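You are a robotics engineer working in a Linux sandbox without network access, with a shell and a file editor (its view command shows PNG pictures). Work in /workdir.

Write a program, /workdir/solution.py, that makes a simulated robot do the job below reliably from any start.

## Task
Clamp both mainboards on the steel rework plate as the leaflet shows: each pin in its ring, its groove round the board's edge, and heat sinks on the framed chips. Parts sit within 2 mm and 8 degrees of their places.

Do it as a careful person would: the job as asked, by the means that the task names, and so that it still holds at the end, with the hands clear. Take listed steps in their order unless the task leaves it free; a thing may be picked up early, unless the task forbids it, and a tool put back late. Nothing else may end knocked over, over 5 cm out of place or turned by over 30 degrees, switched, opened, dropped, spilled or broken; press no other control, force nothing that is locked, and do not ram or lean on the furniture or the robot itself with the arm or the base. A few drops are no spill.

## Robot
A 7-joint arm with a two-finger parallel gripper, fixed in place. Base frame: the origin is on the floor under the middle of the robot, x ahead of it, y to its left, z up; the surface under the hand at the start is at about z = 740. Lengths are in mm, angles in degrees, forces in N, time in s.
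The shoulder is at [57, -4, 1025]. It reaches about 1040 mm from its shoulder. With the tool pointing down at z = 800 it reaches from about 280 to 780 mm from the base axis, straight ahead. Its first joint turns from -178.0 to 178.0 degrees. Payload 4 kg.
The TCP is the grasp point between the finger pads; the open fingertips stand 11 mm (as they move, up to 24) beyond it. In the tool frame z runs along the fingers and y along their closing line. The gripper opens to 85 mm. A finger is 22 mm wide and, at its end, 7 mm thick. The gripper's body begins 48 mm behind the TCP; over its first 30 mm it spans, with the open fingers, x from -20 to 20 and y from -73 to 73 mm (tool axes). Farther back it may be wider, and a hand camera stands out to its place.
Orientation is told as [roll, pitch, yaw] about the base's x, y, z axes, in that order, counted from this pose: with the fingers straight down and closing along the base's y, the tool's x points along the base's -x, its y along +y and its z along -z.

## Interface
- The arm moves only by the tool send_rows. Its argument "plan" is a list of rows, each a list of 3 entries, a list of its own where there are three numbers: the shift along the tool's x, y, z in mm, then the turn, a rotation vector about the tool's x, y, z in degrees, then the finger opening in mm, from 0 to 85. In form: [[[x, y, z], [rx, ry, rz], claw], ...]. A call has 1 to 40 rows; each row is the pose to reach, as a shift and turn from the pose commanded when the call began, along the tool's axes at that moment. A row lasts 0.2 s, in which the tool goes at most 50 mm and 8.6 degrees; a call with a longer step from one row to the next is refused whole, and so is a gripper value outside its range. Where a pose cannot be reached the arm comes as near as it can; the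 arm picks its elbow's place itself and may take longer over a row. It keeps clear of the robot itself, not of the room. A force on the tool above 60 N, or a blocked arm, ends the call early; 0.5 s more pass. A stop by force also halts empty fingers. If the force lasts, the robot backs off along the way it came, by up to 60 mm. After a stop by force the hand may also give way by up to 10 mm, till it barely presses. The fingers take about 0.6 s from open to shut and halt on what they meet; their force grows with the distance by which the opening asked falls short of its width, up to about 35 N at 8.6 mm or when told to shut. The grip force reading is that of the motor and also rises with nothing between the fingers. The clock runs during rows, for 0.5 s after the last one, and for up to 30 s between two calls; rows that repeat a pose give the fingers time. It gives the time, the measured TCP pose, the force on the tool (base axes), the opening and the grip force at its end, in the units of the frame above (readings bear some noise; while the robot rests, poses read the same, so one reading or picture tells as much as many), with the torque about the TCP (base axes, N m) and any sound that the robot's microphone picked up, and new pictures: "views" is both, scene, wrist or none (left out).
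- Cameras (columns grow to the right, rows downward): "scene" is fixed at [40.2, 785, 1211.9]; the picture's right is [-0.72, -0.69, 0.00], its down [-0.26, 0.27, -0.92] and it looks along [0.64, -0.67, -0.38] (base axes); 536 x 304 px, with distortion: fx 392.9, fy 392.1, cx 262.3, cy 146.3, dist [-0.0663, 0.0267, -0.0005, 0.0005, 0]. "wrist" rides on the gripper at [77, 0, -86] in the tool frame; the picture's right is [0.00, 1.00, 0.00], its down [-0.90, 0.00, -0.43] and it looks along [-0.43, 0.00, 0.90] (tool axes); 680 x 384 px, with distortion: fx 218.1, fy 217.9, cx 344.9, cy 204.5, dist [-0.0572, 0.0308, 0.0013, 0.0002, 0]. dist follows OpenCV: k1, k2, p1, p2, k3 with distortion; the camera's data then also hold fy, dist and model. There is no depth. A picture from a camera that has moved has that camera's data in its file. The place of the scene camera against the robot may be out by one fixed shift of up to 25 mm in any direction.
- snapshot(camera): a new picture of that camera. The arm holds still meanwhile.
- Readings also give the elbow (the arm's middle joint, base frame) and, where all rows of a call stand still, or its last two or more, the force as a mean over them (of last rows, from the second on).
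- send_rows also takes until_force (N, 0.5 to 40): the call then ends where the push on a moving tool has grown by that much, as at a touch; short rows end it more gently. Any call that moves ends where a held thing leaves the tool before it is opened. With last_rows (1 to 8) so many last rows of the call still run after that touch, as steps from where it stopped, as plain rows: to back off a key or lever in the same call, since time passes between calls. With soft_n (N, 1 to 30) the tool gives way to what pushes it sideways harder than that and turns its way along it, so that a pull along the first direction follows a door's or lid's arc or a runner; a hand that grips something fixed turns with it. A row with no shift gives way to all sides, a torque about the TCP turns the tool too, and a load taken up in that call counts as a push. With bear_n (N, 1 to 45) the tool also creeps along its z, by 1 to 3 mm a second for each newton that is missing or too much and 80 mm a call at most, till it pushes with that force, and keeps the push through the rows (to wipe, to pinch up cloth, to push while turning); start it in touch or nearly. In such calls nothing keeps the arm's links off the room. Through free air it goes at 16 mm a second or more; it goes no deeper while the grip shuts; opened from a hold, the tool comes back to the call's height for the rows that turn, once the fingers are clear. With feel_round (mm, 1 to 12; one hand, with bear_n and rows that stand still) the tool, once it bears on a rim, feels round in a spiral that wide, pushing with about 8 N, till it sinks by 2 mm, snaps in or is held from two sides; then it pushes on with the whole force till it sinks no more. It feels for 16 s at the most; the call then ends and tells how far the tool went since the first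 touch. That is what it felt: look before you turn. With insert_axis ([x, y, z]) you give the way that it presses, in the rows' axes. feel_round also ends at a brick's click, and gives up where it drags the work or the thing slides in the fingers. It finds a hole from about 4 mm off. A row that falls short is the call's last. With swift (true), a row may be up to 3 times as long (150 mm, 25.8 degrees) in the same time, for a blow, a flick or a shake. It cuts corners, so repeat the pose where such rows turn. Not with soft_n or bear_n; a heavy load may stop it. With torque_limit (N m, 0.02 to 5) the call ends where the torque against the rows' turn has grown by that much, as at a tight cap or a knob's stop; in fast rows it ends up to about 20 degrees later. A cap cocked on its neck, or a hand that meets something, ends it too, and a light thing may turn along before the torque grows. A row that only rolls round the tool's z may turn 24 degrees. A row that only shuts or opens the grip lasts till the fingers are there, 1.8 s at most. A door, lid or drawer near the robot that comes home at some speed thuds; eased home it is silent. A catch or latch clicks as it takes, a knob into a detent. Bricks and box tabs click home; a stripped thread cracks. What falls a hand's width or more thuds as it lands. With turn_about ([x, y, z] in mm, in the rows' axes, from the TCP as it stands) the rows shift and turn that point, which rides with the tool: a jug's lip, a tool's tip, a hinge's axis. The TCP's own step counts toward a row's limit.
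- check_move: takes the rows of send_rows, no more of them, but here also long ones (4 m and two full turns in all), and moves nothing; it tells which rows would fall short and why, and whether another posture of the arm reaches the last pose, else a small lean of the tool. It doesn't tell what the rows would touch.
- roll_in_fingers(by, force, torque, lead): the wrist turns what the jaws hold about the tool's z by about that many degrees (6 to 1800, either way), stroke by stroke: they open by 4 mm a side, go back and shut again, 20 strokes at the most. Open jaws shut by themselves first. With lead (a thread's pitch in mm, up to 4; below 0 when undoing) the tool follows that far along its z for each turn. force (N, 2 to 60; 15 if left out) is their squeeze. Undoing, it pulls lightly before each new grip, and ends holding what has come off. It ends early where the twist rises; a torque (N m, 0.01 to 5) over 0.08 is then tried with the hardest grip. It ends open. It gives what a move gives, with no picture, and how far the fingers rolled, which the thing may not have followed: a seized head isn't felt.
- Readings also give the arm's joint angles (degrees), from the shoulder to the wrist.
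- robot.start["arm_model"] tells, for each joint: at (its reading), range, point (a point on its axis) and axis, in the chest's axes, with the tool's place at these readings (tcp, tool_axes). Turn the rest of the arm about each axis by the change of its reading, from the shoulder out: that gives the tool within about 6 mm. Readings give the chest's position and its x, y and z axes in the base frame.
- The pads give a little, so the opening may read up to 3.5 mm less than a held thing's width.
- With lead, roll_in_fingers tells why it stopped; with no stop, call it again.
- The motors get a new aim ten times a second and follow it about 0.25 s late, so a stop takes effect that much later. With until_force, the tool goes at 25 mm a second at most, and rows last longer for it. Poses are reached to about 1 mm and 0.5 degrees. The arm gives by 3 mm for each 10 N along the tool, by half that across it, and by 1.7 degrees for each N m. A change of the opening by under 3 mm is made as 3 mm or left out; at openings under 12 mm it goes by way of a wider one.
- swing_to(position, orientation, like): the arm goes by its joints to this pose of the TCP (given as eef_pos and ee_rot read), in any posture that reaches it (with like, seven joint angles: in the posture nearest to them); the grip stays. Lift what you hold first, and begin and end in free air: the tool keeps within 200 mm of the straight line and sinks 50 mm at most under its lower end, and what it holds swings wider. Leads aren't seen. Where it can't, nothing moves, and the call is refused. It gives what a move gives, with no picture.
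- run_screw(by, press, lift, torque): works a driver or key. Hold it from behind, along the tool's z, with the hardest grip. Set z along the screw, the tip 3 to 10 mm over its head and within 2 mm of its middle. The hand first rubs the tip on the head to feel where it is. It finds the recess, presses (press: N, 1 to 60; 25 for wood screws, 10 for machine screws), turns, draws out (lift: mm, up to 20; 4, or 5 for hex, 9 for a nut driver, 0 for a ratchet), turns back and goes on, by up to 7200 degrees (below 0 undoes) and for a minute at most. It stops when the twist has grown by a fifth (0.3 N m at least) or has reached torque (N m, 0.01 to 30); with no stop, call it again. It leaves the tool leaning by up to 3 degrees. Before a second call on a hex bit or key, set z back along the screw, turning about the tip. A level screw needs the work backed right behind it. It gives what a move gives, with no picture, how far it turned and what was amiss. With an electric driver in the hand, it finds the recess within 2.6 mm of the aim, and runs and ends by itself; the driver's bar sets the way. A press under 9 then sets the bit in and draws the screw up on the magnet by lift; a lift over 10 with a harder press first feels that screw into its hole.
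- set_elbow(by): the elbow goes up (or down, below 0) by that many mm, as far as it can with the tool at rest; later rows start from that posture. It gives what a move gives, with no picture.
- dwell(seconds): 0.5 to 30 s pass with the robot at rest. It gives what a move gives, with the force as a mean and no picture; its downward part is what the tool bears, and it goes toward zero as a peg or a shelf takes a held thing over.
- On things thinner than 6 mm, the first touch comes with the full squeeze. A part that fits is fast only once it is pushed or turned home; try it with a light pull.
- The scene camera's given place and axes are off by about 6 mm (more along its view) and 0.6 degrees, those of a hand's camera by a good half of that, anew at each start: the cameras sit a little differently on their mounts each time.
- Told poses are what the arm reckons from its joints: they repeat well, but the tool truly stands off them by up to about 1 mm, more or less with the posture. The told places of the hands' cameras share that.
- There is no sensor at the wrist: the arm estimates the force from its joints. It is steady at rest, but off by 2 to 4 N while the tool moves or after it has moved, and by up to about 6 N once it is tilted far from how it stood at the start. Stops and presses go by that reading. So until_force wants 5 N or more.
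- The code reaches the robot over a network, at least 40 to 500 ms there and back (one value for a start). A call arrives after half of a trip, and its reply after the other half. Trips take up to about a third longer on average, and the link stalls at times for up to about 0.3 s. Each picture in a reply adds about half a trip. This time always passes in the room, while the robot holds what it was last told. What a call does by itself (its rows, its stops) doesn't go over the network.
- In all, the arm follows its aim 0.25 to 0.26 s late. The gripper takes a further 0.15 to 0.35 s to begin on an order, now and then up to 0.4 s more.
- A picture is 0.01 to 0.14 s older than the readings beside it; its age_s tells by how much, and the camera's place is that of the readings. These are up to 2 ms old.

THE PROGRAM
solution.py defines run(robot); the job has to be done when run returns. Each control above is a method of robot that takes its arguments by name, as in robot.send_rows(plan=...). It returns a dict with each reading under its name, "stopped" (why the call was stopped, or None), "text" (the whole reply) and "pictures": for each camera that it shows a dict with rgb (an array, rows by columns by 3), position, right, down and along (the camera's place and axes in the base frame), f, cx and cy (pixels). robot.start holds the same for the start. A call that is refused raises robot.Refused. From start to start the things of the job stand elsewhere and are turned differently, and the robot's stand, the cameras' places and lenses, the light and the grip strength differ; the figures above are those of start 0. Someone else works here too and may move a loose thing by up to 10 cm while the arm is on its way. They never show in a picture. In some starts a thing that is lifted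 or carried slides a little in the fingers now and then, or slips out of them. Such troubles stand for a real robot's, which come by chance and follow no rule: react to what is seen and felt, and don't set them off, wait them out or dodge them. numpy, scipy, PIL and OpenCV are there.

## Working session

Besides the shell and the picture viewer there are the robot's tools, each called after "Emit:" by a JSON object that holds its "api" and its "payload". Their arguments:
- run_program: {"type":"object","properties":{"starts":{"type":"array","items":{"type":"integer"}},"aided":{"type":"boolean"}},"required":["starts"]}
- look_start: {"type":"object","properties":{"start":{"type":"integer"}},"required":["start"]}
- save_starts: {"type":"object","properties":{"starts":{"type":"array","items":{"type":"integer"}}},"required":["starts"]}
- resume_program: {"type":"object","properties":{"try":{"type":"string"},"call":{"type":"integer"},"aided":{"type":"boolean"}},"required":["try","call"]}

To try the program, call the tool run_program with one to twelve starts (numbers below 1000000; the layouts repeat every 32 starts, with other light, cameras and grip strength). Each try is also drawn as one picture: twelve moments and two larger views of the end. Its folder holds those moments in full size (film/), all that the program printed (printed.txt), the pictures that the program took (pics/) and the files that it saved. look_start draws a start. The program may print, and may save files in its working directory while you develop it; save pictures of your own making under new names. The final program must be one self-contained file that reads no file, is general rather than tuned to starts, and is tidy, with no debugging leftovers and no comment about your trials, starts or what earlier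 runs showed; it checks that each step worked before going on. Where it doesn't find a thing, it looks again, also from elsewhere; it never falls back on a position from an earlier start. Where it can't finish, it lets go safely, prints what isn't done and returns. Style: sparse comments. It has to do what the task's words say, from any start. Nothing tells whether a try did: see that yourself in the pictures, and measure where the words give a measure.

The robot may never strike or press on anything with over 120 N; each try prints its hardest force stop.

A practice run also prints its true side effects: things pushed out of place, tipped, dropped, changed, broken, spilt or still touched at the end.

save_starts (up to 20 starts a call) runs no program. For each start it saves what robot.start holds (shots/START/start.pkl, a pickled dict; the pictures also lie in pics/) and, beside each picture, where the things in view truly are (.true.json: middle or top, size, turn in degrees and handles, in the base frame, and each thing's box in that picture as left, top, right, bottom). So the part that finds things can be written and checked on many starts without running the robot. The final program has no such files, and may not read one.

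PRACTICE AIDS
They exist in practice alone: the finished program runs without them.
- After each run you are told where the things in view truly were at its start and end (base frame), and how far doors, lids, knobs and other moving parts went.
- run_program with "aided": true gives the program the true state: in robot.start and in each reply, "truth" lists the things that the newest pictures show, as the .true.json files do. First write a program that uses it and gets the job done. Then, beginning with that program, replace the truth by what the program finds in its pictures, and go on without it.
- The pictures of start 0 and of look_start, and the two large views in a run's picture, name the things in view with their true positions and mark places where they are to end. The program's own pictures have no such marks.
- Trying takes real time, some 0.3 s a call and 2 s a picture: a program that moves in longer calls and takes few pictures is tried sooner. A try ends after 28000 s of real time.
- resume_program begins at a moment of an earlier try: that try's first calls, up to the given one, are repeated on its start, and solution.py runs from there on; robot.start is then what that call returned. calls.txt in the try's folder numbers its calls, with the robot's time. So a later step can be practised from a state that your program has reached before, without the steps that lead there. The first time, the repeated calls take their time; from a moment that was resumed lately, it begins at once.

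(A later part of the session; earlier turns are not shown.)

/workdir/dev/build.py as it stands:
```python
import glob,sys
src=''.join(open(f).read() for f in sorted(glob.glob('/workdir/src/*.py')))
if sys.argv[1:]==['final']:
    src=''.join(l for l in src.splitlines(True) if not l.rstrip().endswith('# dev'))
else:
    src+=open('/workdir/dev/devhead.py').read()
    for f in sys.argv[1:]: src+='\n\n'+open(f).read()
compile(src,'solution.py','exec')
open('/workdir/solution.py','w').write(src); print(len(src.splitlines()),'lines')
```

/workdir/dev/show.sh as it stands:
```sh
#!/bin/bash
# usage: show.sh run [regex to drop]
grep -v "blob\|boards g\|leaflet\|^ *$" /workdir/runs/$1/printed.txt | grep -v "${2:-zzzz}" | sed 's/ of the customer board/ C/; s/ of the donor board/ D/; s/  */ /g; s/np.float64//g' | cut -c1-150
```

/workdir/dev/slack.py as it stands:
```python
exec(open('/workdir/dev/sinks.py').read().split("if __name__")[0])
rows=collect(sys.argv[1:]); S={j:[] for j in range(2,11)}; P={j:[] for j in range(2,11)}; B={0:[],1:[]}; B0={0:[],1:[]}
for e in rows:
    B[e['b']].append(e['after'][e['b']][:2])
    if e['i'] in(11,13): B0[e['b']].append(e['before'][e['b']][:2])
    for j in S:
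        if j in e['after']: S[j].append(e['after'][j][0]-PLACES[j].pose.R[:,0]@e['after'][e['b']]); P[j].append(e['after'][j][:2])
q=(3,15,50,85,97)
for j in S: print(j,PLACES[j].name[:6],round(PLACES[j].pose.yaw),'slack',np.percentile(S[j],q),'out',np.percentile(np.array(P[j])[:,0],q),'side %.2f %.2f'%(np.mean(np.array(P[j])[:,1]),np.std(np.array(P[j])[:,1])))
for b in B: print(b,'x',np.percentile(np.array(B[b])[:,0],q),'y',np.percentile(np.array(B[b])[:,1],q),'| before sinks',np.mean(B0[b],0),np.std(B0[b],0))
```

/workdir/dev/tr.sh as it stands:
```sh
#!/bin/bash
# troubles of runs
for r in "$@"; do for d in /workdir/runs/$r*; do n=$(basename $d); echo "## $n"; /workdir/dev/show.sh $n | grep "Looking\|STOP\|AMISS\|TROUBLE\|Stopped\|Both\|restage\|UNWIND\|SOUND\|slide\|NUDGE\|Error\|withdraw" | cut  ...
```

Emit:
{"api": "run_program", "payload": {"starts": [141,142,143,144,145,146,147,148,149,150,151,160]}}

```text
start 141: the program ran to its end; ended at 665 s after 320 calls; force stops 0; side effects: none; picture: runs/058_start141/film.png
truly, at the start (base frame, mm): customer mainboard middle [715.0, 185.0, 756.0], turned -90.0 degrees; donor mainboard middle [715.0, 280.0, 756.0], turned -90.0 degrees; steel rework plate middle [625.0, 15.0, 753.0], turned -90.0 degrees; red clamp pin middle [755.0, 107.0, 754.0], turned -110.0 degrees; red clamp pin middle [746.0, -101.0, 754.0], turned -169.0 degrees; blue clamp pin middle [588.0, -298.0, 754.0], turned 118.0 degrees; blue clamp pin middle [643.0, -340.0, 748.0], turned -74.0 degrees; yellow clamp pin middle [737.0, -219.0, 754.0], turned 57.0 degrees; red clamp pin middle [431.0, -126.0, 748.0], turned -63.0 degrees; red clamp pin middle [680.0, -170.0, 754.0], turned -72.0 degrees; blue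 clamp pin middle [787.0, -129.0, 754.0], turned -114.0 degrees; blue clamp pin middle [518.0, -280.0, 754.0], turned 17.0 degrees; large heat sink middle [763.0, -18.0, 751.0], turned -115.0 degrees; small heat sink middle [442.0, 19.0, 745.0], turned 56.0 degrees; large heat sink middle [610.0, 250.0, 751.0], turned -90.0 degrees; small heat sink middle [523.0, 289.0, 751.0], turned 65.0 degrees
truly, at the end (base frame, mm): customer mainboard middle [625.0, 78.0, 758.0], turned -90.0 degrees; donor mainboard middle [624.0, -34.0, 758.0], turned -90.0 degrees; steel rework plate middle [624.0, 21.0, 753.0], turned -90.0 degrees; red clamp pin middle [664.0, 84.0, 760.0], turned -111.0 degrees; red clamp pin middle [584.0, 74.0, 760.0], turned -125.0 degrees; blue clamp pin middle [630.0, -62.0, 760.0], turned -2.0 degrees; blue clamp pin middle [624.0, -7.0, 760.0], turned 16.0 degrees; yellow clamp pin middle [640.0, 50.0, 760.0], turned 72.0 degrees; red clamp pin middle [585.0, -30.0, 760.0], turned -47.0 degrees; red clamp pin middle [664.0, -41.0, 760.0], turned -57.0 degrees; blue clamp pin middle [609.0, 49.0, 760.0], turned -159.0 degrees; blue clamp pin middle [627.0, 105.0, 760.0], turned 47.0 degrees; large heat sink middle [640.0, 84.0, 763.0], turned 91.0 degrees; small heat sink middle [605.0, 69.0, 763.0], turned -91.0 degrees; large heat sink middle [608.0, -38.0, 763.0], turned -90.0 degrees; small heat sink middle [645.0, -43.0, 763.0], turned 91.0 degrees

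start 142: the program ran to its end; ended at 640 s after 285 calls; force stops 0; side effects: none; picture: runs/058_start142/film.png
truly, at the start (base frame, mm): customer mainboard middle [715.0, 185.0, 756.0], turned -90.0 degrees; donor mainboard middle [715.0, 280.0, 756.0], turned -90.0 degrees; steel rework plate middle [656.0, 3.0, 753.0], turned -177.0 degrees; red clamp pin middle [607.0, 141.0, 754.0], turned 54.0 degrees; red clamp pin middle [606.0, 107.0, 754.0], turned 126.0 degrees; blue clamp pin middle [451.0, 20.0, 748.0], turned -176.0 degrees; blue clamp pin middle [602.0, -289.0, 754.0], turned -163.0 degrees; yellow clamp pin middle [642.0, -285.0, 754.0], turned -169.0 degrees; red clamp pin middle [545.0, -137.0, 754.0], turned 65.0 degrees; red clamp pin middle [752.0, -126.0, 754.0], turned 137.0 degrees; blue clamp pin middle [726.0, 112.0, 754.0], turned -76.0 degrees; blue clamp pin middle [477.0, -197.0, 748.0], turned 136.0 degrees; large heat sink middle [698.0, 234.0, 751.0], turned -117.0 degrees; small heat sink middle [509.0, -8.0, 751.0], turned -76.0 degrees; large heat sink middle [677.0, 336.0, 751.0], turned 121.0 degrees; small heat sink middle [494.0, 320.0, 751.0], turned 0.0 degrees
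truly, at the end (base frame, mm): customer mainboard middle [714.0, 6.0, 758.0], turned -177.0 degrees; donor mainboard middle [602.0, 0.0, 758.0], turned -177.0 degrees; steel rework plate middle [658.0, 3.0, 753.0], turned -177.0 degrees; red clamp pin middle [604.0, 40.0, 760.0], turned 56.0 degrees; red clamp pin middle [708.0, 46.0, 760.0], turned 130.0 degrees; blue clamp pin middle [742.0, 6.0, 760.0], turned -174.0 degrees; blue clamp pin middle [630.0, 1.0, 760.0], turned -55.0 degrees; yellow clamp pin middle [687.0, -11.0, 760.0], turned -62.0 degrees; red clamp pin middle [598.0, -40.0, 760.0], turned 83.0 degrees; red clamp pin middle [722.0, -34.0, 760.0], turned -70.0 degrees; blue clamp pin middle [685.0, 21.0, 760.0], turned -43.0 degrees; blue clamp pin middle [575.0, -8.0, 760.0], turned -116.0 degrees; large heat sink middle [720.0, -9.0, 763.0], turned -176.0 degrees; small heat sink middle [705.0, 25.0, 763.0], turned 3.0 degrees; large heat sink middle [597.0, 15.0, 763.0], turned -178.0 degrees; small heat sink middle [595.0, -22.0, 763.0], turned 4.0 degrees

start 143: the program ran to its end; ended at 721 s after 316 calls; force stops 0; side effects: none; picture: runs/058_start143/film.png
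truly, at the start (base frame, mm): customer mainboard middle [715.0, 235.0, 756.0], turned -90.0 degrees; donor mainboard middle [715.0, 330.0, 756.0], turned -90.0 degrees; steel rework plate middle [656.0, 48.0, 753.0], turned 134.0 degrees; red clamp pin middle [738.0, -135.0, 754.0], turned -129.0 degrees; red clamp pin middle [804.0, -159.0, 747.0], turned 88.0 degrees; blue clamp pin middle [539.0, -241.0, 754.0], turned 126.0 degrees; blue clamp pin middle [714.0, -248.0, 754.0], turned 13.0 degrees; yellow clamp pin middle [728.0, -205.0, 754.0], turned -62.0 degrees; red clamp pin middle [387.0, 40.0, 748.0], turned -40.0 degrees; red clamp pin middle [644.0, -137.0, 754.0], turned -27.0 degrees; blue clamp pin middle [700.0, -116.0, 754.0], turned -113.0 degrees; blue clamp pin middle [571.0, -142.0, 754.0], turned -50.0 degrees; large heat sink middle [637.0, 212.0, 751.0], turned 2.0 degrees; small heat sink middle [520.0, 283.0, 751.0], turned -59.0 degrees; large heat sink middle [602.0, 387.0, 751.0], turned 10.0 degrees; small heat sink middle [558.0, 214.0, 751.0], turned 66.0 degrees
truly, at the end (base frame, mm): customer mainboard middle [697.0, 6.0, 758.0], turned 134.0 degrees; donor mainboard middle [619.0, 87.0, 758.0], turned 134.0 degrees; steel rework plate middle [658.0, 46.0, 753.0], turned 134.0 degrees; red clamp pin middle [722.0, 36.0, 760.0], turned -100.0 degrees; red clamp pin middle [651.0, 111.0, 760.0], turned 126.0 degrees; blue clamp pin middle [595.0, 102.0, 760.0], turned 155.0 degrees; blue clamp pin middle [637.0, 66.0, 760.0], turned 22.0 degrees; yellow clamp pin middle [666.0, 15.0, 760.0], turned 26.0 degrees; red clamp pin middle [586.0, 63.0, 760.0], turned -10.0 degrees; red clamp pin middle [673.0, -26.0, 760.0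], turned 3.0 degrees; blue clamp pin middle [688.0, 37.0, 760.0], turned 5.0 degrees; blue clamp pin middle [715.0, -15.0, 760.0], turned 68.0 degrees; large heat sink middle [690.0, -9.0, 763.0], turned 134.0 degrees; small heat sink middle [598.0, 78.0, 763.0], turned -45.0 degrees; large heat sink middle [628.0, 101.0, 763.0], turned -47.0 degrees; teal work board middle [640.0, 65.0, 747.0], turned -90.0 degrees

start 144: the program ran to its end; ended at 645 s after 318 calls; force stops 0; side effects: none; picture: runs/058_start144/film.png
truly, at the start (base frame, mm): customer mainboard middle [665.0, 235.0, 756.0], turned -90.0 degrees; donor mainboard middle [665.0, 330.0, 756.0], turned -90.0 degrees; steel rework plate middle [575.0, 65.0, 753.0], turned -90.0 degrees; red clamp pin middle [675.0, -37.0, 754.0], turned -17.0 degrees; red clamp pin middle [673.0, -82.0, 754.0], turned 108.0 degrees; blue clamp pin middle [471.0, 168.0, 754.0], turned -102.0 degrees; blue clamp pin middle [673.0, -259.0, 754.0], turned 50.0 degrees; yellow clamp pin middle [638.0, -164.0, 754.0], turned 29.0 degrees; red clamp pin middle [516.0, -252.0, 754.0], turned 113.0 degrees; red clamp pin middle [709.0, -14.0, 754.0], turned 14.0 degrees; blue clamp pin middle [739.0, 35.0, 754.0], turned 60.0 degrees; blue clamp pin middle [429.0, -195.0, 748.0], turned 171.0 degrees; large heat sink middle [560.0, 267.0, 751.0], turned 68.0 degrees; small heat sink middle [457.0, 372.0, 751.0], turned -42.0 degrees; large heat sink middle [545.0, 324.0, 751.0], turned 4.0 degrees; small heat sink middle [350.0, 131.0, 745.0], turned -168.0 degrees
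truly, at the end (base frame, mm): customer mainboard middle [575.0, 119.0, 758.0], turned -90.0 degrees; donor mainboard middle [574.0, 7.0, 758.0], turned -90.0 degrees; steel rework plate middle [575.0, 63.0, 753.0], turned -90.0 degrees; red clamp pin middle [534.0, 115.0, 760.0], turned 28.0 degrees; red clamp pin middle [614.0, 1.0, 760.0], turned 123.0 degrees; blue clamp pin middle [559.0, 91.0, 760.0], turned -116.0 degrees; blue clamp pin middle [575.0, 35.0, 760.0], turned 140.0 degrees; yellow clamp pin middle [591.0, 92.0, 760.0], turned 44.0 degrees; red clamp pin middle [534.0, 12.0, 760.0], turned 178.0 degrees; red clamp pin middle [614.0, 125.0, 760.0], turned 60.0 degrees; blue clamp pin middle [577.0, 146.0, 760.0], turned 47.0 degrees; blue clamp pin middle [580.0, -21.0, 760.0], turned -40.0 degrees; large heat sink middle [590.0, 125.0, 763.0], turned -90.0 degrees; small heat sink middle [595.0, 0.0, 763.0], turned -89.0 degrees; large heat sink middle [559.0, 3.0, 763.0], turned 90.0 degrees; small heat sink middle [555.0, 111.0, 763.0], turned 88.0 degrees

start 145: the program ran to its end; ended at 642 s after 302 calls; force stops 0; side effects: none; picture: runs/058_start145/film.png
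truly, at the start (base frame, mm): customer mainboard middle [715.0, 235.0, 756.0], turned -90.0 degrees; donor mainboard middle [715.0, 330.0, 756.0], turned -90.0 degrees; steel rework plate middle [625.0, 65.0, 753.0], turned -90.0 degrees; red clamp pin middle [731.0, 146.0, 754.0], turned 98.0 degrees; red clamp pin middle [770.0, -13.0, 754.0], turned 53.0 degrees; blue clamp pin middle [428.0, 40.0, 748.0], turned -26.0 degrees; blue clamp pin middle [725.0, -233.0, 754.0], turned 170.0 degrees; yellow clamp pin middle [756.0, -257.0, 754.0], turned -137.0 degrees; red clamp pin middle [517.0, -291.0, 747.0], turned 178.0 degrees; red clamp pin middle [651.0, -114.0, 754.0], turned 100.0 degrees; blue clamp pin middle [787.0, -119.0, 754.0], turned -125.0 degrees; blue clamp pin middle [533.0, -73.0, 754.0], turned 144.0 degrees; large heat sink middle [719.0, 3.0, 751.0], turned 76.0 degrees; small heat sink middle [520.0, -6.0, 751.0], turned -147.0 degrees; large heat sink middle [597.0, 396.0, 751.0], turned 89.0 degrees; small heat sink middle [494.0, 245.0, 751.0], turned 141.0 degrees
truly, at the end (base frame, mm): customer mainboard middle [625.0, 121.0, 758.0], turned -90.0 degrees; donor mainboard middle [625.0, 10.0, 758.0], turned -90.0 degrees; steel rework plate middle [625.0, 65.0, 753.0], turned -90.0 degrees; red clamp pin middle [665.0, 128.0, 760.0], turned 98.0 degrees; red clamp pin middle [585.0, 117.0, 760.0], turned 98.0 degrees; blue clamp pin middle [627.0, 149.0, 760.0], turned -8.0 degrees; blue clamp pin middle [625.0, 37.0, 760.0], turned -92.0 degrees; yellow clamp pin middle [642.0, 94.0, 760.0], turned 179.0 degrees; red clamp pin middle [585.0, 15.0, 760.0], turned -87.0 degrees; red clamp pin middle [665.0, 3.0, 760.0], turned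 144.0 degrees; blue clamp pin middle [630.0, -18.0, 760.0], turned 9.0 degrees; blue clamp pin middle [609.0, 94.0, 760.0], turned 158.0 degrees; large heat sink middle [640.0, 127.0, 763.0], turned 88.0 degrees; small heat sink middle [606.0, 114.0, 763.0], turned 89.0 degrees; large heat sink middle [609.0, 6.0, 763.0], turned 90.0 degrees; small heat sink middle [646.0, 2.0, 763.0], turned 90.0 degrees

start 146: the program ran to its end; ended at 655 s after 290 calls; force stops 0; side effects: none; picture: runs/058_start146/film.png
truly, at the start (base frame, mm): customer mainboard middle [665.0, 185.0, 756.0], turned -90.0 degrees; donor mainboard middle [665.0, 280.0, 756.0], turned -90.0 degrees; steel rework plate middle [575.0, 15.0, 753.0], turned -90.0 degrees; red clamp pin middle [709.0, -27.0, 754.0], turned -41.0 degrees; red clamp pin middle [694.0, 45.0, 754.0], turned 49.0 degrees; blue clamp pin middle [323.0, -100.0, 748.0], turned -150.0 degrees; blue clamp pin middle [693.0, -295.0, 754.0], turned 120.0 degrees; yellow clamp pin middle [585.0, -263.0, 754.0], turned 47.0 degrees; red clamp pin middle [450.0, -281.0, 754.0], turned 109.0 degrees; red clamp pin middle [739.0, -160.0, 754.0], turned 80.0 degrees; blue clamp pin middle [701.0, -182.0, 754.0], turned 46.0 degrees; blue clamp pin middle [502.0, -192.0, 754.0], turned -4.0 degrees; large heat sink middle [666.0, 86.0, 751.0], turned -7.0 degrees; small heat sink middle [529.0, -119.0, 751.0], turned 58.0 degrees; large heat sink middle [579.0, 277.0, 751.0], turned -17.0 degrees; small heat sink middle [447.0, 327.0, 751.0], turned 167.0 degrees
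truly, at the end (base frame, mm): customer mainboard middle [575.0, 72.0, 758.0], turned -90.0 degrees; donor mainboard middle [574.0, -40.0, 758.0], turned -90.0 degrees; steel rework plate middle [575.0, 15.0, 753.0], turned -90.0 degrees; red clamp pin middle [535.0, 68.0, 760.0], turned -26.0 degrees; red clamp pin middle [615.0, 78.0, 760.0], turned 49.0 degrees; blue clamp pin middle [575.0, -13.0, 760.0], turned -120.0 degrees; blue clamp pin middle [581.0, -68.0, 760.0], turned -90.0 degrees; yellow clamp pin middle [591.0, 44.0, 760.0], turned 77.0 degrees; red clamp pin middle [535.0, -35.0, 760.0], turned 139.0 degrees; red clamp pin middle [615.0, -46.0, 760.0], turned 125.0 degrees; blue clamp pin middle [576.0, 100.0, 760.0], turned 61.0 degrees; blue clamp pin middle [559.0, 43.0, 760.0], turned 11.0 degrees; large heat sink middle [590.0, 78.0, 763.0], turned -90.0 degrees; small heat sink middle [555.0, 64.0, 763.0], turned 89.0 degrees; large heat sink middle [559.0, -44.0, 763.0], turned 90.0 degrees; small heat sink middle [595.0, -48.0, 763.0], turned 91.0 degrees

start 147: the program ran to its end; ended at 728 s after 329 calls; force stops 0; side effects: none; picture: runs/058_start147/film.png
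truly, at the start (base frame, mm): customer mainboard middle [665.0, -15.0, 756.0], turned -90.0 degrees; donor mainboard middle [665.0, 80.0, 756.0], turned -90.0 degrees; steel rework plate middle [593.0, -169.0, 753.0], turned 8.0 degrees; red clamp pin middle [679.0, -343.0, 754.0], turned 160.0 degrees; red clamp pin middle [625.0, -284.0, 754.0], turned -175.0 degrees; blue clamp pin middle [405.0, -223.0, 748.0], turned 63.0 degrees; blue clamp pin middle [558.0, -539.0, 748.0], turned -119.0 degrees; yellow clamp pin middle [650.0, -521.0, 754.0], turned 19.0 degrees; red clamp pin middle [462.0, -411.0, 754.0], turned -67.0 degrees; red clamp pin middle [677.0, -287.0, 754.0], turned 179.0 degrees; blue clamp pin middle [754.0, -409.0, 747.0], turned -90.0 degrees; blue clamp pin middle [380.0, -306.0, 748.0], turned 143.0 degrees; large heat sink middle [733.0, 24.0, 751.0], turned 133.0 degrees; small heat sink middle [540.0, 130.0, 751.0], turned -103.0 degrees; large heat sink middle [588.0, 151.0, 751.0], turned -145.0 degrees; small heat sink middle [509.0, 118.0, 751.0], turned 124.0 degrees
truly, at the end (base frame, mm): customer mainboard middle [537.0, -178.0, 758.0], turned 8.0 degrees; donor mainboard middle [648.0, -161.0, 758.0], turned 9.0 degrees; steel rework plate middle [593.0, -169.0, 753.0], turned 9.0 degrees; red clamp pin middle [648.0, -121.0, 760.0], turned 167.0 degrees; red clamp pin middle [525.0, -139.0, 760.0], turned -168.0 degrees; blue clamp pin middle [568.0, -190.0, 760.0], turned 177.0 degrees; blue clamp pin middle [620.0, -165.0, 760.0], turned -51.0 degrees; yellow clamp pin middle [563.0, -157.0, 760.0], turned 88.0 degrees; red clamp pin middle [649.0, -201.0, 760.0], turned 120.0 degrees; red clamp pin middle [547.0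, -216.0, 760.0], turned 172.0 degrees; blue clamp pin middle [675.0, -151.0, 760.0], turned -28.0 degrees; blue clamp pin middle [510.0, -180.0, 760.0], turned -88.0 degrees; large heat sink middle [529.0, -163.0, 763.0], turned 8.0 degrees; small heat sink middle [652.0, -139.0, 763.0], turned -171.0 degrees; large heat sink middle [654.0, -176.0, 763.0], turned -171.0 degrees; small heat sink middle [548.0, -196.0, 763.0], turned 7.0 degrees

start 148: the program ran to its end; ended at 834 s after 382 calls; force stops 0; side effects: none; picture: runs/058_start148/film.png
truly, at the start (base frame, mm): customer mainboard middle [665.0, 235.0, 756.0], turned -90.0 degrees; donor mainboard middle [665.0, 330.0, 756.0], turned -90.0 degrees; steel rework plate middle [575.0, 65.0, 753.0], turned -90.0 degrees; red clamp pin middle [670.0, -9.0, 754.0], turned 179.0 degrees; red clamp pin middle [732.0, 39.0, 754.0], turned -57.0 degrees; blue clamp pin middle [463.0, 105.0, 754.0], turned -82.0 degrees; blue clamp pin middle [578.0, -287.0, 748.0], turned -163.0 degrees; yellow clamp pin middle [620.0, -179.0, 754.0], turned -156.0 degrees; red clamp pin middle [388.0, 92.0, 748.0], turned -164.0 degrees; red clamp pin middle [726.0, -74.0, 754.0], turned 143.0 degrees; blue clamp pin middle [754.0, -16.0, 747.0], turned -10.0 degrees; blue clamp pin middle [461.0, -212.0, 754.0], turned -107.0 degrees; large heat sink middle [726.0, 263.0, 751.0], turned -107.0 degrees; small heat sink middle [534.0, 417.0, 745.0], turned 122.0 degrees; large heat sink middle [730.0, 303.0, 751.0], turned -129.0 degrees; small heat sink middle [484.0, -5.0, 751.0], turned 56.0 degrees
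truly, at the end (base frame, mm): customer mainboard middle [575.0, 123.0, 758.0], turned -90.0 degrees; donor mainboard middle [576.0, 11.0, 758.0], turned -90.0 degrees; steel rework plate middle [575.0, 67.0, 753.0], turned -90.0 degrees; red clamp pin middle [615.0, 5.0, 760.0], turned 179.0 degrees; red clamp pin middle [614.0, 129.0, 760.0], turned 3.0 degrees; blue clamp pin middle [559.0, 96.0, 760.0], turned -95.0 degrees; blue clamp pin middle [575.0, 39.0, 760.0], turned -72.0 degrees; yellow clamp pin middle [591.0, 94.0, 760.0], turned -138.0 degrees; red clamp pin middle [535.0, 119.0, 760.0], turned -179.0 degrees; red clamp pin middle [535.0, 16.0, 760.0], turned -172.0 degrees; blue clamp pin middle [577.0, 151.0, 760.0], turned -73.0 degrees; blue clamp pin middle [581.0, -16.0, 760.0], turned 134.0 degrees; large heat sink middle [590.0, 129.0, 763.0], turned -90.0 degrees; small heat sink middle [596.0, 4.0, 763.0], turned -90.0 degrees; large heat sink middle [560.0, 8.0, 763.0], turned -90.0 degrees; small heat sink middle [555.0, 115.0, 763.0], turned 90.0 degrees

start 149: the program ran to its end; ended at 616 s after 300 calls; force stops 0; side effects: none; picture: runs/058_start149/film.png
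truly, at the start (base frame, mm): customer mainboard middle [665.0, 185.0, 756.0], turned -90.0 degrees; donor mainboard middle [665.0, 280.0, 756.0], turned -90.0 degrees; steel rework plate middle [575.0, 15.0, 753.0], turned -90.0 degrees; red clamp pin middle [666.0, -198.0, 754.0], turned 139.0 degrees; red clamp pin middle [596.0, -194.0, 754.0], turned 24.0 degrees; blue clamp pin middle [475.0, -227.0, 754.0], turned 72.0 degrees; blue clamp pin middle [570.0, -298.0, 754.0], turned -94.0 degrees; yellow clamp pin middle [696.0, -252.0, 754.0], turned 135.0 degrees; red clamp pin middle [362.0, 6.0, 748.0], turned -40.0 degrees; red clamp pin middle [716.0, -66.0, 754.0], turned 100.0 degrees; blue clamp pin middle [669.0, -33.0, 754.0], turned 60.0 degrees; blue clamp pin middle [466.0, -315.0, 754.0], turned -145.0 degrees; large heat sink middle [724.0, 32.0, 751.0], turned -5.0 degrees; small heat sink middle [463.0, -50.0, 751.0], turned -144.0 degrees; large heat sink middle [736.0, 281.0, 751.0], turned -74.0 degrees; small heat sink middle [524.0, 160.0, 751.0], turned -64.0 degrees
truly, at the end (base frame, mm): customer mainboard middle [575.0, 72.0, 758.0], turned -90.0 degrees; donor mainboard middle [576.0, -41.0, 758.0], turned -90.0 degrees; steel rework plate middle [575.0, 15.0, 753.0], turned -90.0 degrees; red clamp pin middle [536.0, -36.0, 760.0], turned 155.0 degrees; red clamp pin middle [616.0, -47.0, 760.0], turned 41.0 degrees; blue clamp pin middle [577.0, 99.0, 760.0], turned 102.0 degrees; blue clamp pin middle [583.0, -68.0, 760.0], turned 55.0 degrees; yellow clamp pin middle [591.0, 43.0, 760.0], turned 151.0 degrees; red clamp pin middle [535.0, 67.0, 760.0], turned -40.0 degrees; red clamp pin middle [615.0, 78.0, 760.0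], turned 145.0 degrees; blue clamp pin middle [560.0, 43.0, 760.0], turned 60.0 degrees; blue clamp pin middle [576.0, -13.0, 760.0], turned -54.0 degrees; large heat sink middle [590.0, 77.0, 763.0], turned -90.0 degrees; small heat sink middle [597.0, -49.0, 763.0], turned -90.0 degrees; large heat sink middle [560.0, -45.0, 763.0], turned -91.0 degrees; small heat sink middle [556.0, 64.0, 763.0], turned -91.0 degrees

start 150: the program ran to its end; ended at 799 s after 328 calls; force stops 0; side effects: none; picture: runs/058_start150/film.png
truly, at the start (base frame, mm): customer mainboard middle [665.0, 285.0, 756.0], turned -90.0 degrees; donor mainboard middle [665.0, 380.0, 756.0], turned -90.0 degrees; steel rework plate middle [575.0, 115.0, 753.0], turned -90.0 degrees; red clamp pin middle [559.0, -92.0, 754.0], turned -160.0 degrees; red clamp pin middle [666.0, 97.0, 754.0], turned -37.0 degrees; blue clamp pin middle [393.0, 5.0, 748.0], turned 163.0 degrees; blue clamp pin middle [585.0, -201.0, 754.0], turned 12.0 degrees; yellow clamp pin middle [650.0, -127.0, 754.0], turned 46.0 degrees; red clamp pin middle [441.0, -106.0, 754.0], turned 57.0 degrees; red clamp pin middle [735.0, 98.0, 754.0], turned 134.0 degrees; blue clamp pin middle [738.0, -36.0, 754.0], turned -166.0 degrees; blue clamp pin middle [458.0, -203.0, 754.0], turned -93.0 degrees; large heat sink middle [719.0, 154.0, 751.0], turned 116.0 degrees; small heat sink middle [427.0, 353.0, 745.0], turned -38.0 degrees; large heat sink middle [662.0, 447.0, 751.0], turned -13.0 degrees; small heat sink middle [453.0, 206.0, 751.0], turned 64.0 degrees
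truly, at the end (base frame, mm): customer mainboard middle [575.0, 172.0, 758.0], turned -90.0 degrees; donor mainboard middle [576.0, 60.0, 758.0], turned -90.0 degrees; steel rework plate middle [575.0, 115.0, 753.0], turned -90.0 degrees; red clamp pin middle [616.0, 53.0, 760.0], turned -122.0 degrees; red clamp pin middle [615.0, 178.0, 760.0], turned -7.0 degrees; blue clamp pin middle [559.0, 144.0, 760.0], turned 73.0 degrees; blue clamp pin middle [582.0, 32.0, 760.0], turned 162.0 degrees; yellow clamp pin middle [591.0, 143.0, 760.0], turned 64.0 degrees; red clamp pin middle [535.0, 65.0, 760.0], turned 103.0 degrees; red clamp pin middle [535.0, 168.0, 760.0], turned 180.0 degrees; blue clamp pin middle [577.0, 199.0, 760.0], turned -168.0 degrees; blue clamp pin middle [575.0, 88.0, 760.0], turned -3.0 degrees; large heat sink middle [591.0, 178.0, 763.0], turned 89.0 degrees; small heat sink middle [597.0, 52.0, 763.0], turned -89.0 degrees; large heat sink middle [560.0, 56.0, 763.0], turned 90.0 degrees; small heat sink middle [555.0, 163.0, 763.0], turned -92.0 degrees

start 151: the program ran to its end; ended at 800 s after 352 calls; force stops 0; side effects: none; picture: runs/058_start151/film.png
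truly, at the start (base frame, mm): customer mainboard middle [665.0, 235.0, 756.0], turned -90.0 degrees; donor mainboard middle [665.0, 330.0, 756.0], turned -90.0 degrees; steel rework plate middle [570.0, 81.0, 753.0], turned -171.0 degrees; red clamp pin middle [685.0, -133.0, 754.0], turned -88.0 degrees; red clamp pin middle [613.0, -45.0, 754.0], turned 73.0 degrees; blue clamp pin middle [381.0, -55.0, 748.0], turned -113.0 degrees; blue clamp pin middle [558.0, -289.0, 748.0], turned 160.0 degrees; yellow clamp pin middle [725.0, -251.0, 754.0], turned -83.0 degrees; red clamp pin middle [459.0, -179.0, 754.0], turned -13.0 degrees; red clamp pin middle [548.0, -105.0, 754.0], turned -1.0 degrees; blue clamp pin middle [731.0, -15.0, 754.0], turned 0.0 degrees; blue clamp pin middle [406.0, -226.0, 748.0], turned 152.0 degrees; large heat sink middle [605.0, 194.0, 751.0], turned 154.0 degrees; small heat sink middle [483.0, 295.0, 751.0], turned -35.0 degrees; large heat sink middle [609.0, 404.0, 751.0], turned -21.0 degrees; small heat sink middle [429.0, 285.0, 745.0], turned 109.0 degrees
truly, at the end (base frame, mm): customer mainboard middle [625.0, 89.0, 758.0], turned -171.0 degrees; donor mainboard middle [514.0, 71.0, 758.0], turned -170.0 degrees; steel rework plate middle [569.0, 80.0, 753.0], turned -170.0 degrees; red clamp pin middle [512.0, 110.0, 760.0], turned -63.0 degrees; red clamp pin middle [637.0, 51.0, 760.0], turned 82.0 degrees; blue clamp pin middle [652.0, 92.0, 760.0], turned 16.0 degrees; blue clamp pin middle [541.0, 75.0, 760.0], turned -85.0 degrees; yellow clamp pin middle [600.0, 69.0, 760.0], turned -43.0 degrees; red clamp pin middle [515.0, 30.0, 760.0], turned 11.0 degrees; red clamp pin middle [615.0, 127.0, 760.0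], turned 25.0 degrees; blue clamp pin middle [595.0, 100.0, 760.0], turned 70.0 degrees; blue clamp pin middle [488.0, 60.0, 760.0], turned -94.0 degrees; large heat sink middle [633.0, 75.0, 763.0], turned -171.0 degrees; small heat sink middle [614.0, 108.0, 763.0], turned 9.0 degrees; large heat sink middle [508.0, 86.0, 763.0], turned 9.0 degrees; small heat sink middle [510.0, 49.0, 763.0], turned 10.0 degrees

start 160: the program ran to its end; ended at 839 s after 333 calls; force stops 0; side effects: none; picture: runs/058_start160/film.png
truly, at the start (base frame, mm): customer mainboard middle [665.0, 385.0, 756.0], turned -90.0 degrees; donor mainboard middle [665.0, 480.0, 756.0], turned -90.0 degrees; steel rework plate middle [589.0, 157.0, 753.0], turned -2.0 degrees; red clamp pin middle [608.0, 14.0, 754.0], turned 77.0 degrees; red clamp pin middle [714.0, 284.0, 754.0], turned -162.0 degrees; blue clamp pin middle [388.0, 111.0, 748.0], turned 80.0 degrees; blue clamp pin middle [550.0, -100.0, 754.0], turned 57.0 degrees; yellow clamp pin middle [669.0, -106.0, 754.0], turned 39.0 degrees; red clamp pin middle [448.0, 216.0, 754.0], turned 66.0 degrees; red clamp pin middle [739.0, 186.0, 754.0], turned -166.0 degrees; blue clamp pin middle [687.0, 26.0, 754.0], turned -12.0 degrees; blue clamp pin middle [449.0, -46.0, 754.0], turned 128.0 degrees; large heat sink middle [574.0, 348.0, 751.0], turned 165.0 degrees; small heat sink middle [385.0, 252.0, 745.0], turned 176.0 degrees; large heat sink middle [672.0, 536.0, 751.0], turned 78.0 degrees; small heat sink middle [460.0, 288.0, 751.0], turned 142.0 degrees
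truly, at the end (base frame, mm): customer mainboard middle [535.0, 159.0, 758.0], turned -2.0 degrees; donor mainboard middle [646.0, 154.0, 758.0], turned -2.0 degrees; steel rework plate middle [591.0, 157.0, 753.0], turned -2.0 degrees; red clamp pin middle [537.0, 119.0, 760.0], turned 89.0 degrees; red clamp pin middle [640.0, 115.0, 760.0], turned -136.0 degrees; blue clamp pin middle [507.0, 162.0, 760.0], turned 78.0 degrees; blue clamp pin middle [674.0, 159.0, 760.0], turned 55.0 degrees; yellow clamp pin middle [563.0, 175.0, 760.0], turned 37.0 degrees; red clamp pin middle [530.0, 200.0, 760.0], turned 48.0 degrees; red clamp pin middle [655.0, 194.0, 760.0], turned -168.0 degrees; blue clamp pin middle [562.0, 143.0, 760.0], turned -15.0 degrees; blue clamp pin middle [619.0, 156.0, 760.0], turned 140.0 degrees; large heat sink middle [529.0, 174.0, 763.0], turned 177.0 degrees; small heat sink middle [655.0, 175.0, 763.0], turned 178.0 degrees; large heat sink middle [650.0, 138.0, 763.0], turned 176.0 degrees; small heat sink middle [542.0, 139.0, 763.0], turned -2.0 degrees
```

```bash
cd /workdir && N=16 W=80 dev/tr.sh 058 | grep -v "restage\|Both"; python3 dev/slack.py 058 | cut -c1-150
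```

```text
## 058_start141
[220 456] AMISS blue pin D
## 058_start142
## 058_start143
Looking again: no blue pin is where one was seen.
## 058_start144
[230 472] AMISS yellow pin C
[233 479] NUDGE [0.79 1.44 0.05]
[243 494] AMISS blue pin C
## 058_start145
Looking again: no blue pin is where one was seen.
## 058_start146
Looking again: no copper sink is where one was seen.
## 058_start147
[242 541] AMISS red pin D
[245 547] NUDGE [ 0.98 -0.59 -0.07]
## 058_start148
[310 651] AMISS blue pin D
Looking again: no copper sink is where one was seen.
## 058_start149
## 058_start150
[107 287] AMISS blue pin C
Looking again: the fingers did not close on the part as planned.
## 058_start151
[141 345] AMISS red pin C
[144 351] NUDGE [ 1.32 -0.21 0.01]
[155 368] AMISS red pin C
[158 374] NUDGE [ 1.4 -0.26 -0.14]
[254 576] AMISS red pin C
[257 583] NUDGE [1.33 1.06 0.05]
## 058_start160
[218 557] AMISS blue pin D
[221 565] NUDGE [ 1.26 -0.32 0. ]
[232 586] AMISS blue pin D
[235 594] NUDGE [1.17 0.01 0. ]
2 yellow 0 slack [-0.06  0.11  0.61  1.21  1.69] out [0.   0.29 0.74 1.25 1.42] side 0.09 0.46
3 blue p 0 slack [-0.08  0.08  0.41  0.83  1.07] out [-0.15  0.2   0.48  0.87  1.03] side 0.16 0.36
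4 blue p 180 slack [-0.22 -0.04  0.47  0.78  0.94] out [0.03 0.13 0.28 0.62 0.9 ] side 0.05 0.35
5 red pi 90 slack [-0.24 -0.06  0.53  0.8   1.18] out [0.08 0.15 0.48 0.76 0.9 ] side 0.10 0.17
6 red pi -90 slack [-0.02  0.23  0.54  1.05  1.23] out [0.26 0.39 0.63 0.8  1.02] side 0.01 0.32
7 blue p 0 slack [0.02 0.11 0.41 0.89 1.05] out [-0.22 -0.07  0.34  0.73  0.97] side -0.01 0.53
8 blue p 180 slack [-0.25 -0.19  0.12  0.84  0.99] out [-0.26  0.11  0.32  0.83  0.93] side -0.21 0.37
9 red pi 90 slack [-0.3  -0.12  0.33  0.95  1.05] out [-0.17  0.06  0.6   0.9   1.  ] side -0.13 0.20
10 red pi -90 slack [-0.3  -0.01  0.5   1.12  1.31] out [-0.36  0.07  0.32  0.81  1.02] side 0.07 0.26
0 x [-0.51 -0.29  0.15  0.4   0.55] y [-0.59 -0.34 -0.01  0.4   0.58] | before sinks [0.09 0.1 ] [0.18 0.25]
1 x [-0.53 -0.38 -0.23  0.1   0.28] y [-0.47 -0.29  0.32  0.51  0.58] | before sinks [ 0.04 -0.  ] [0.28 0.29]
```

```bash
cd /workdir; ls; ls runs | tail -5; wc -l src/*; python3 dev/build.py final; wc -l solution.py; grep -n "note(\|# dev\|import " solution.py
```

```text
dev
ls.py
mont.py
pics
runs
shots
solution.py
src
st.py
start0
058_start148
058_start149
058_start150
058_start151
058_start160
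  144 src/a_geom.py
  175 src/b_view.py
  305 src/b_w_things.py
  259 src/b_x_site.py
  117 src/c_arm.py
  248 src/d_plan.py
  532 src/e_job.py
 1780 total
1745 lines
1745 solution.py
2:import copy
3:import itertools
4:from collections import Counter
5:from contextlib import suppress
6:from dataclasses import dataclass, replace
7:from functools import cache
9:import cv2
10:import numpy as np
11:from scipy.ndimage import map_coordinates, median_filter
12:from scipy.optimize import least_squares
13:from scipy.spatial.transform import Rotation
```

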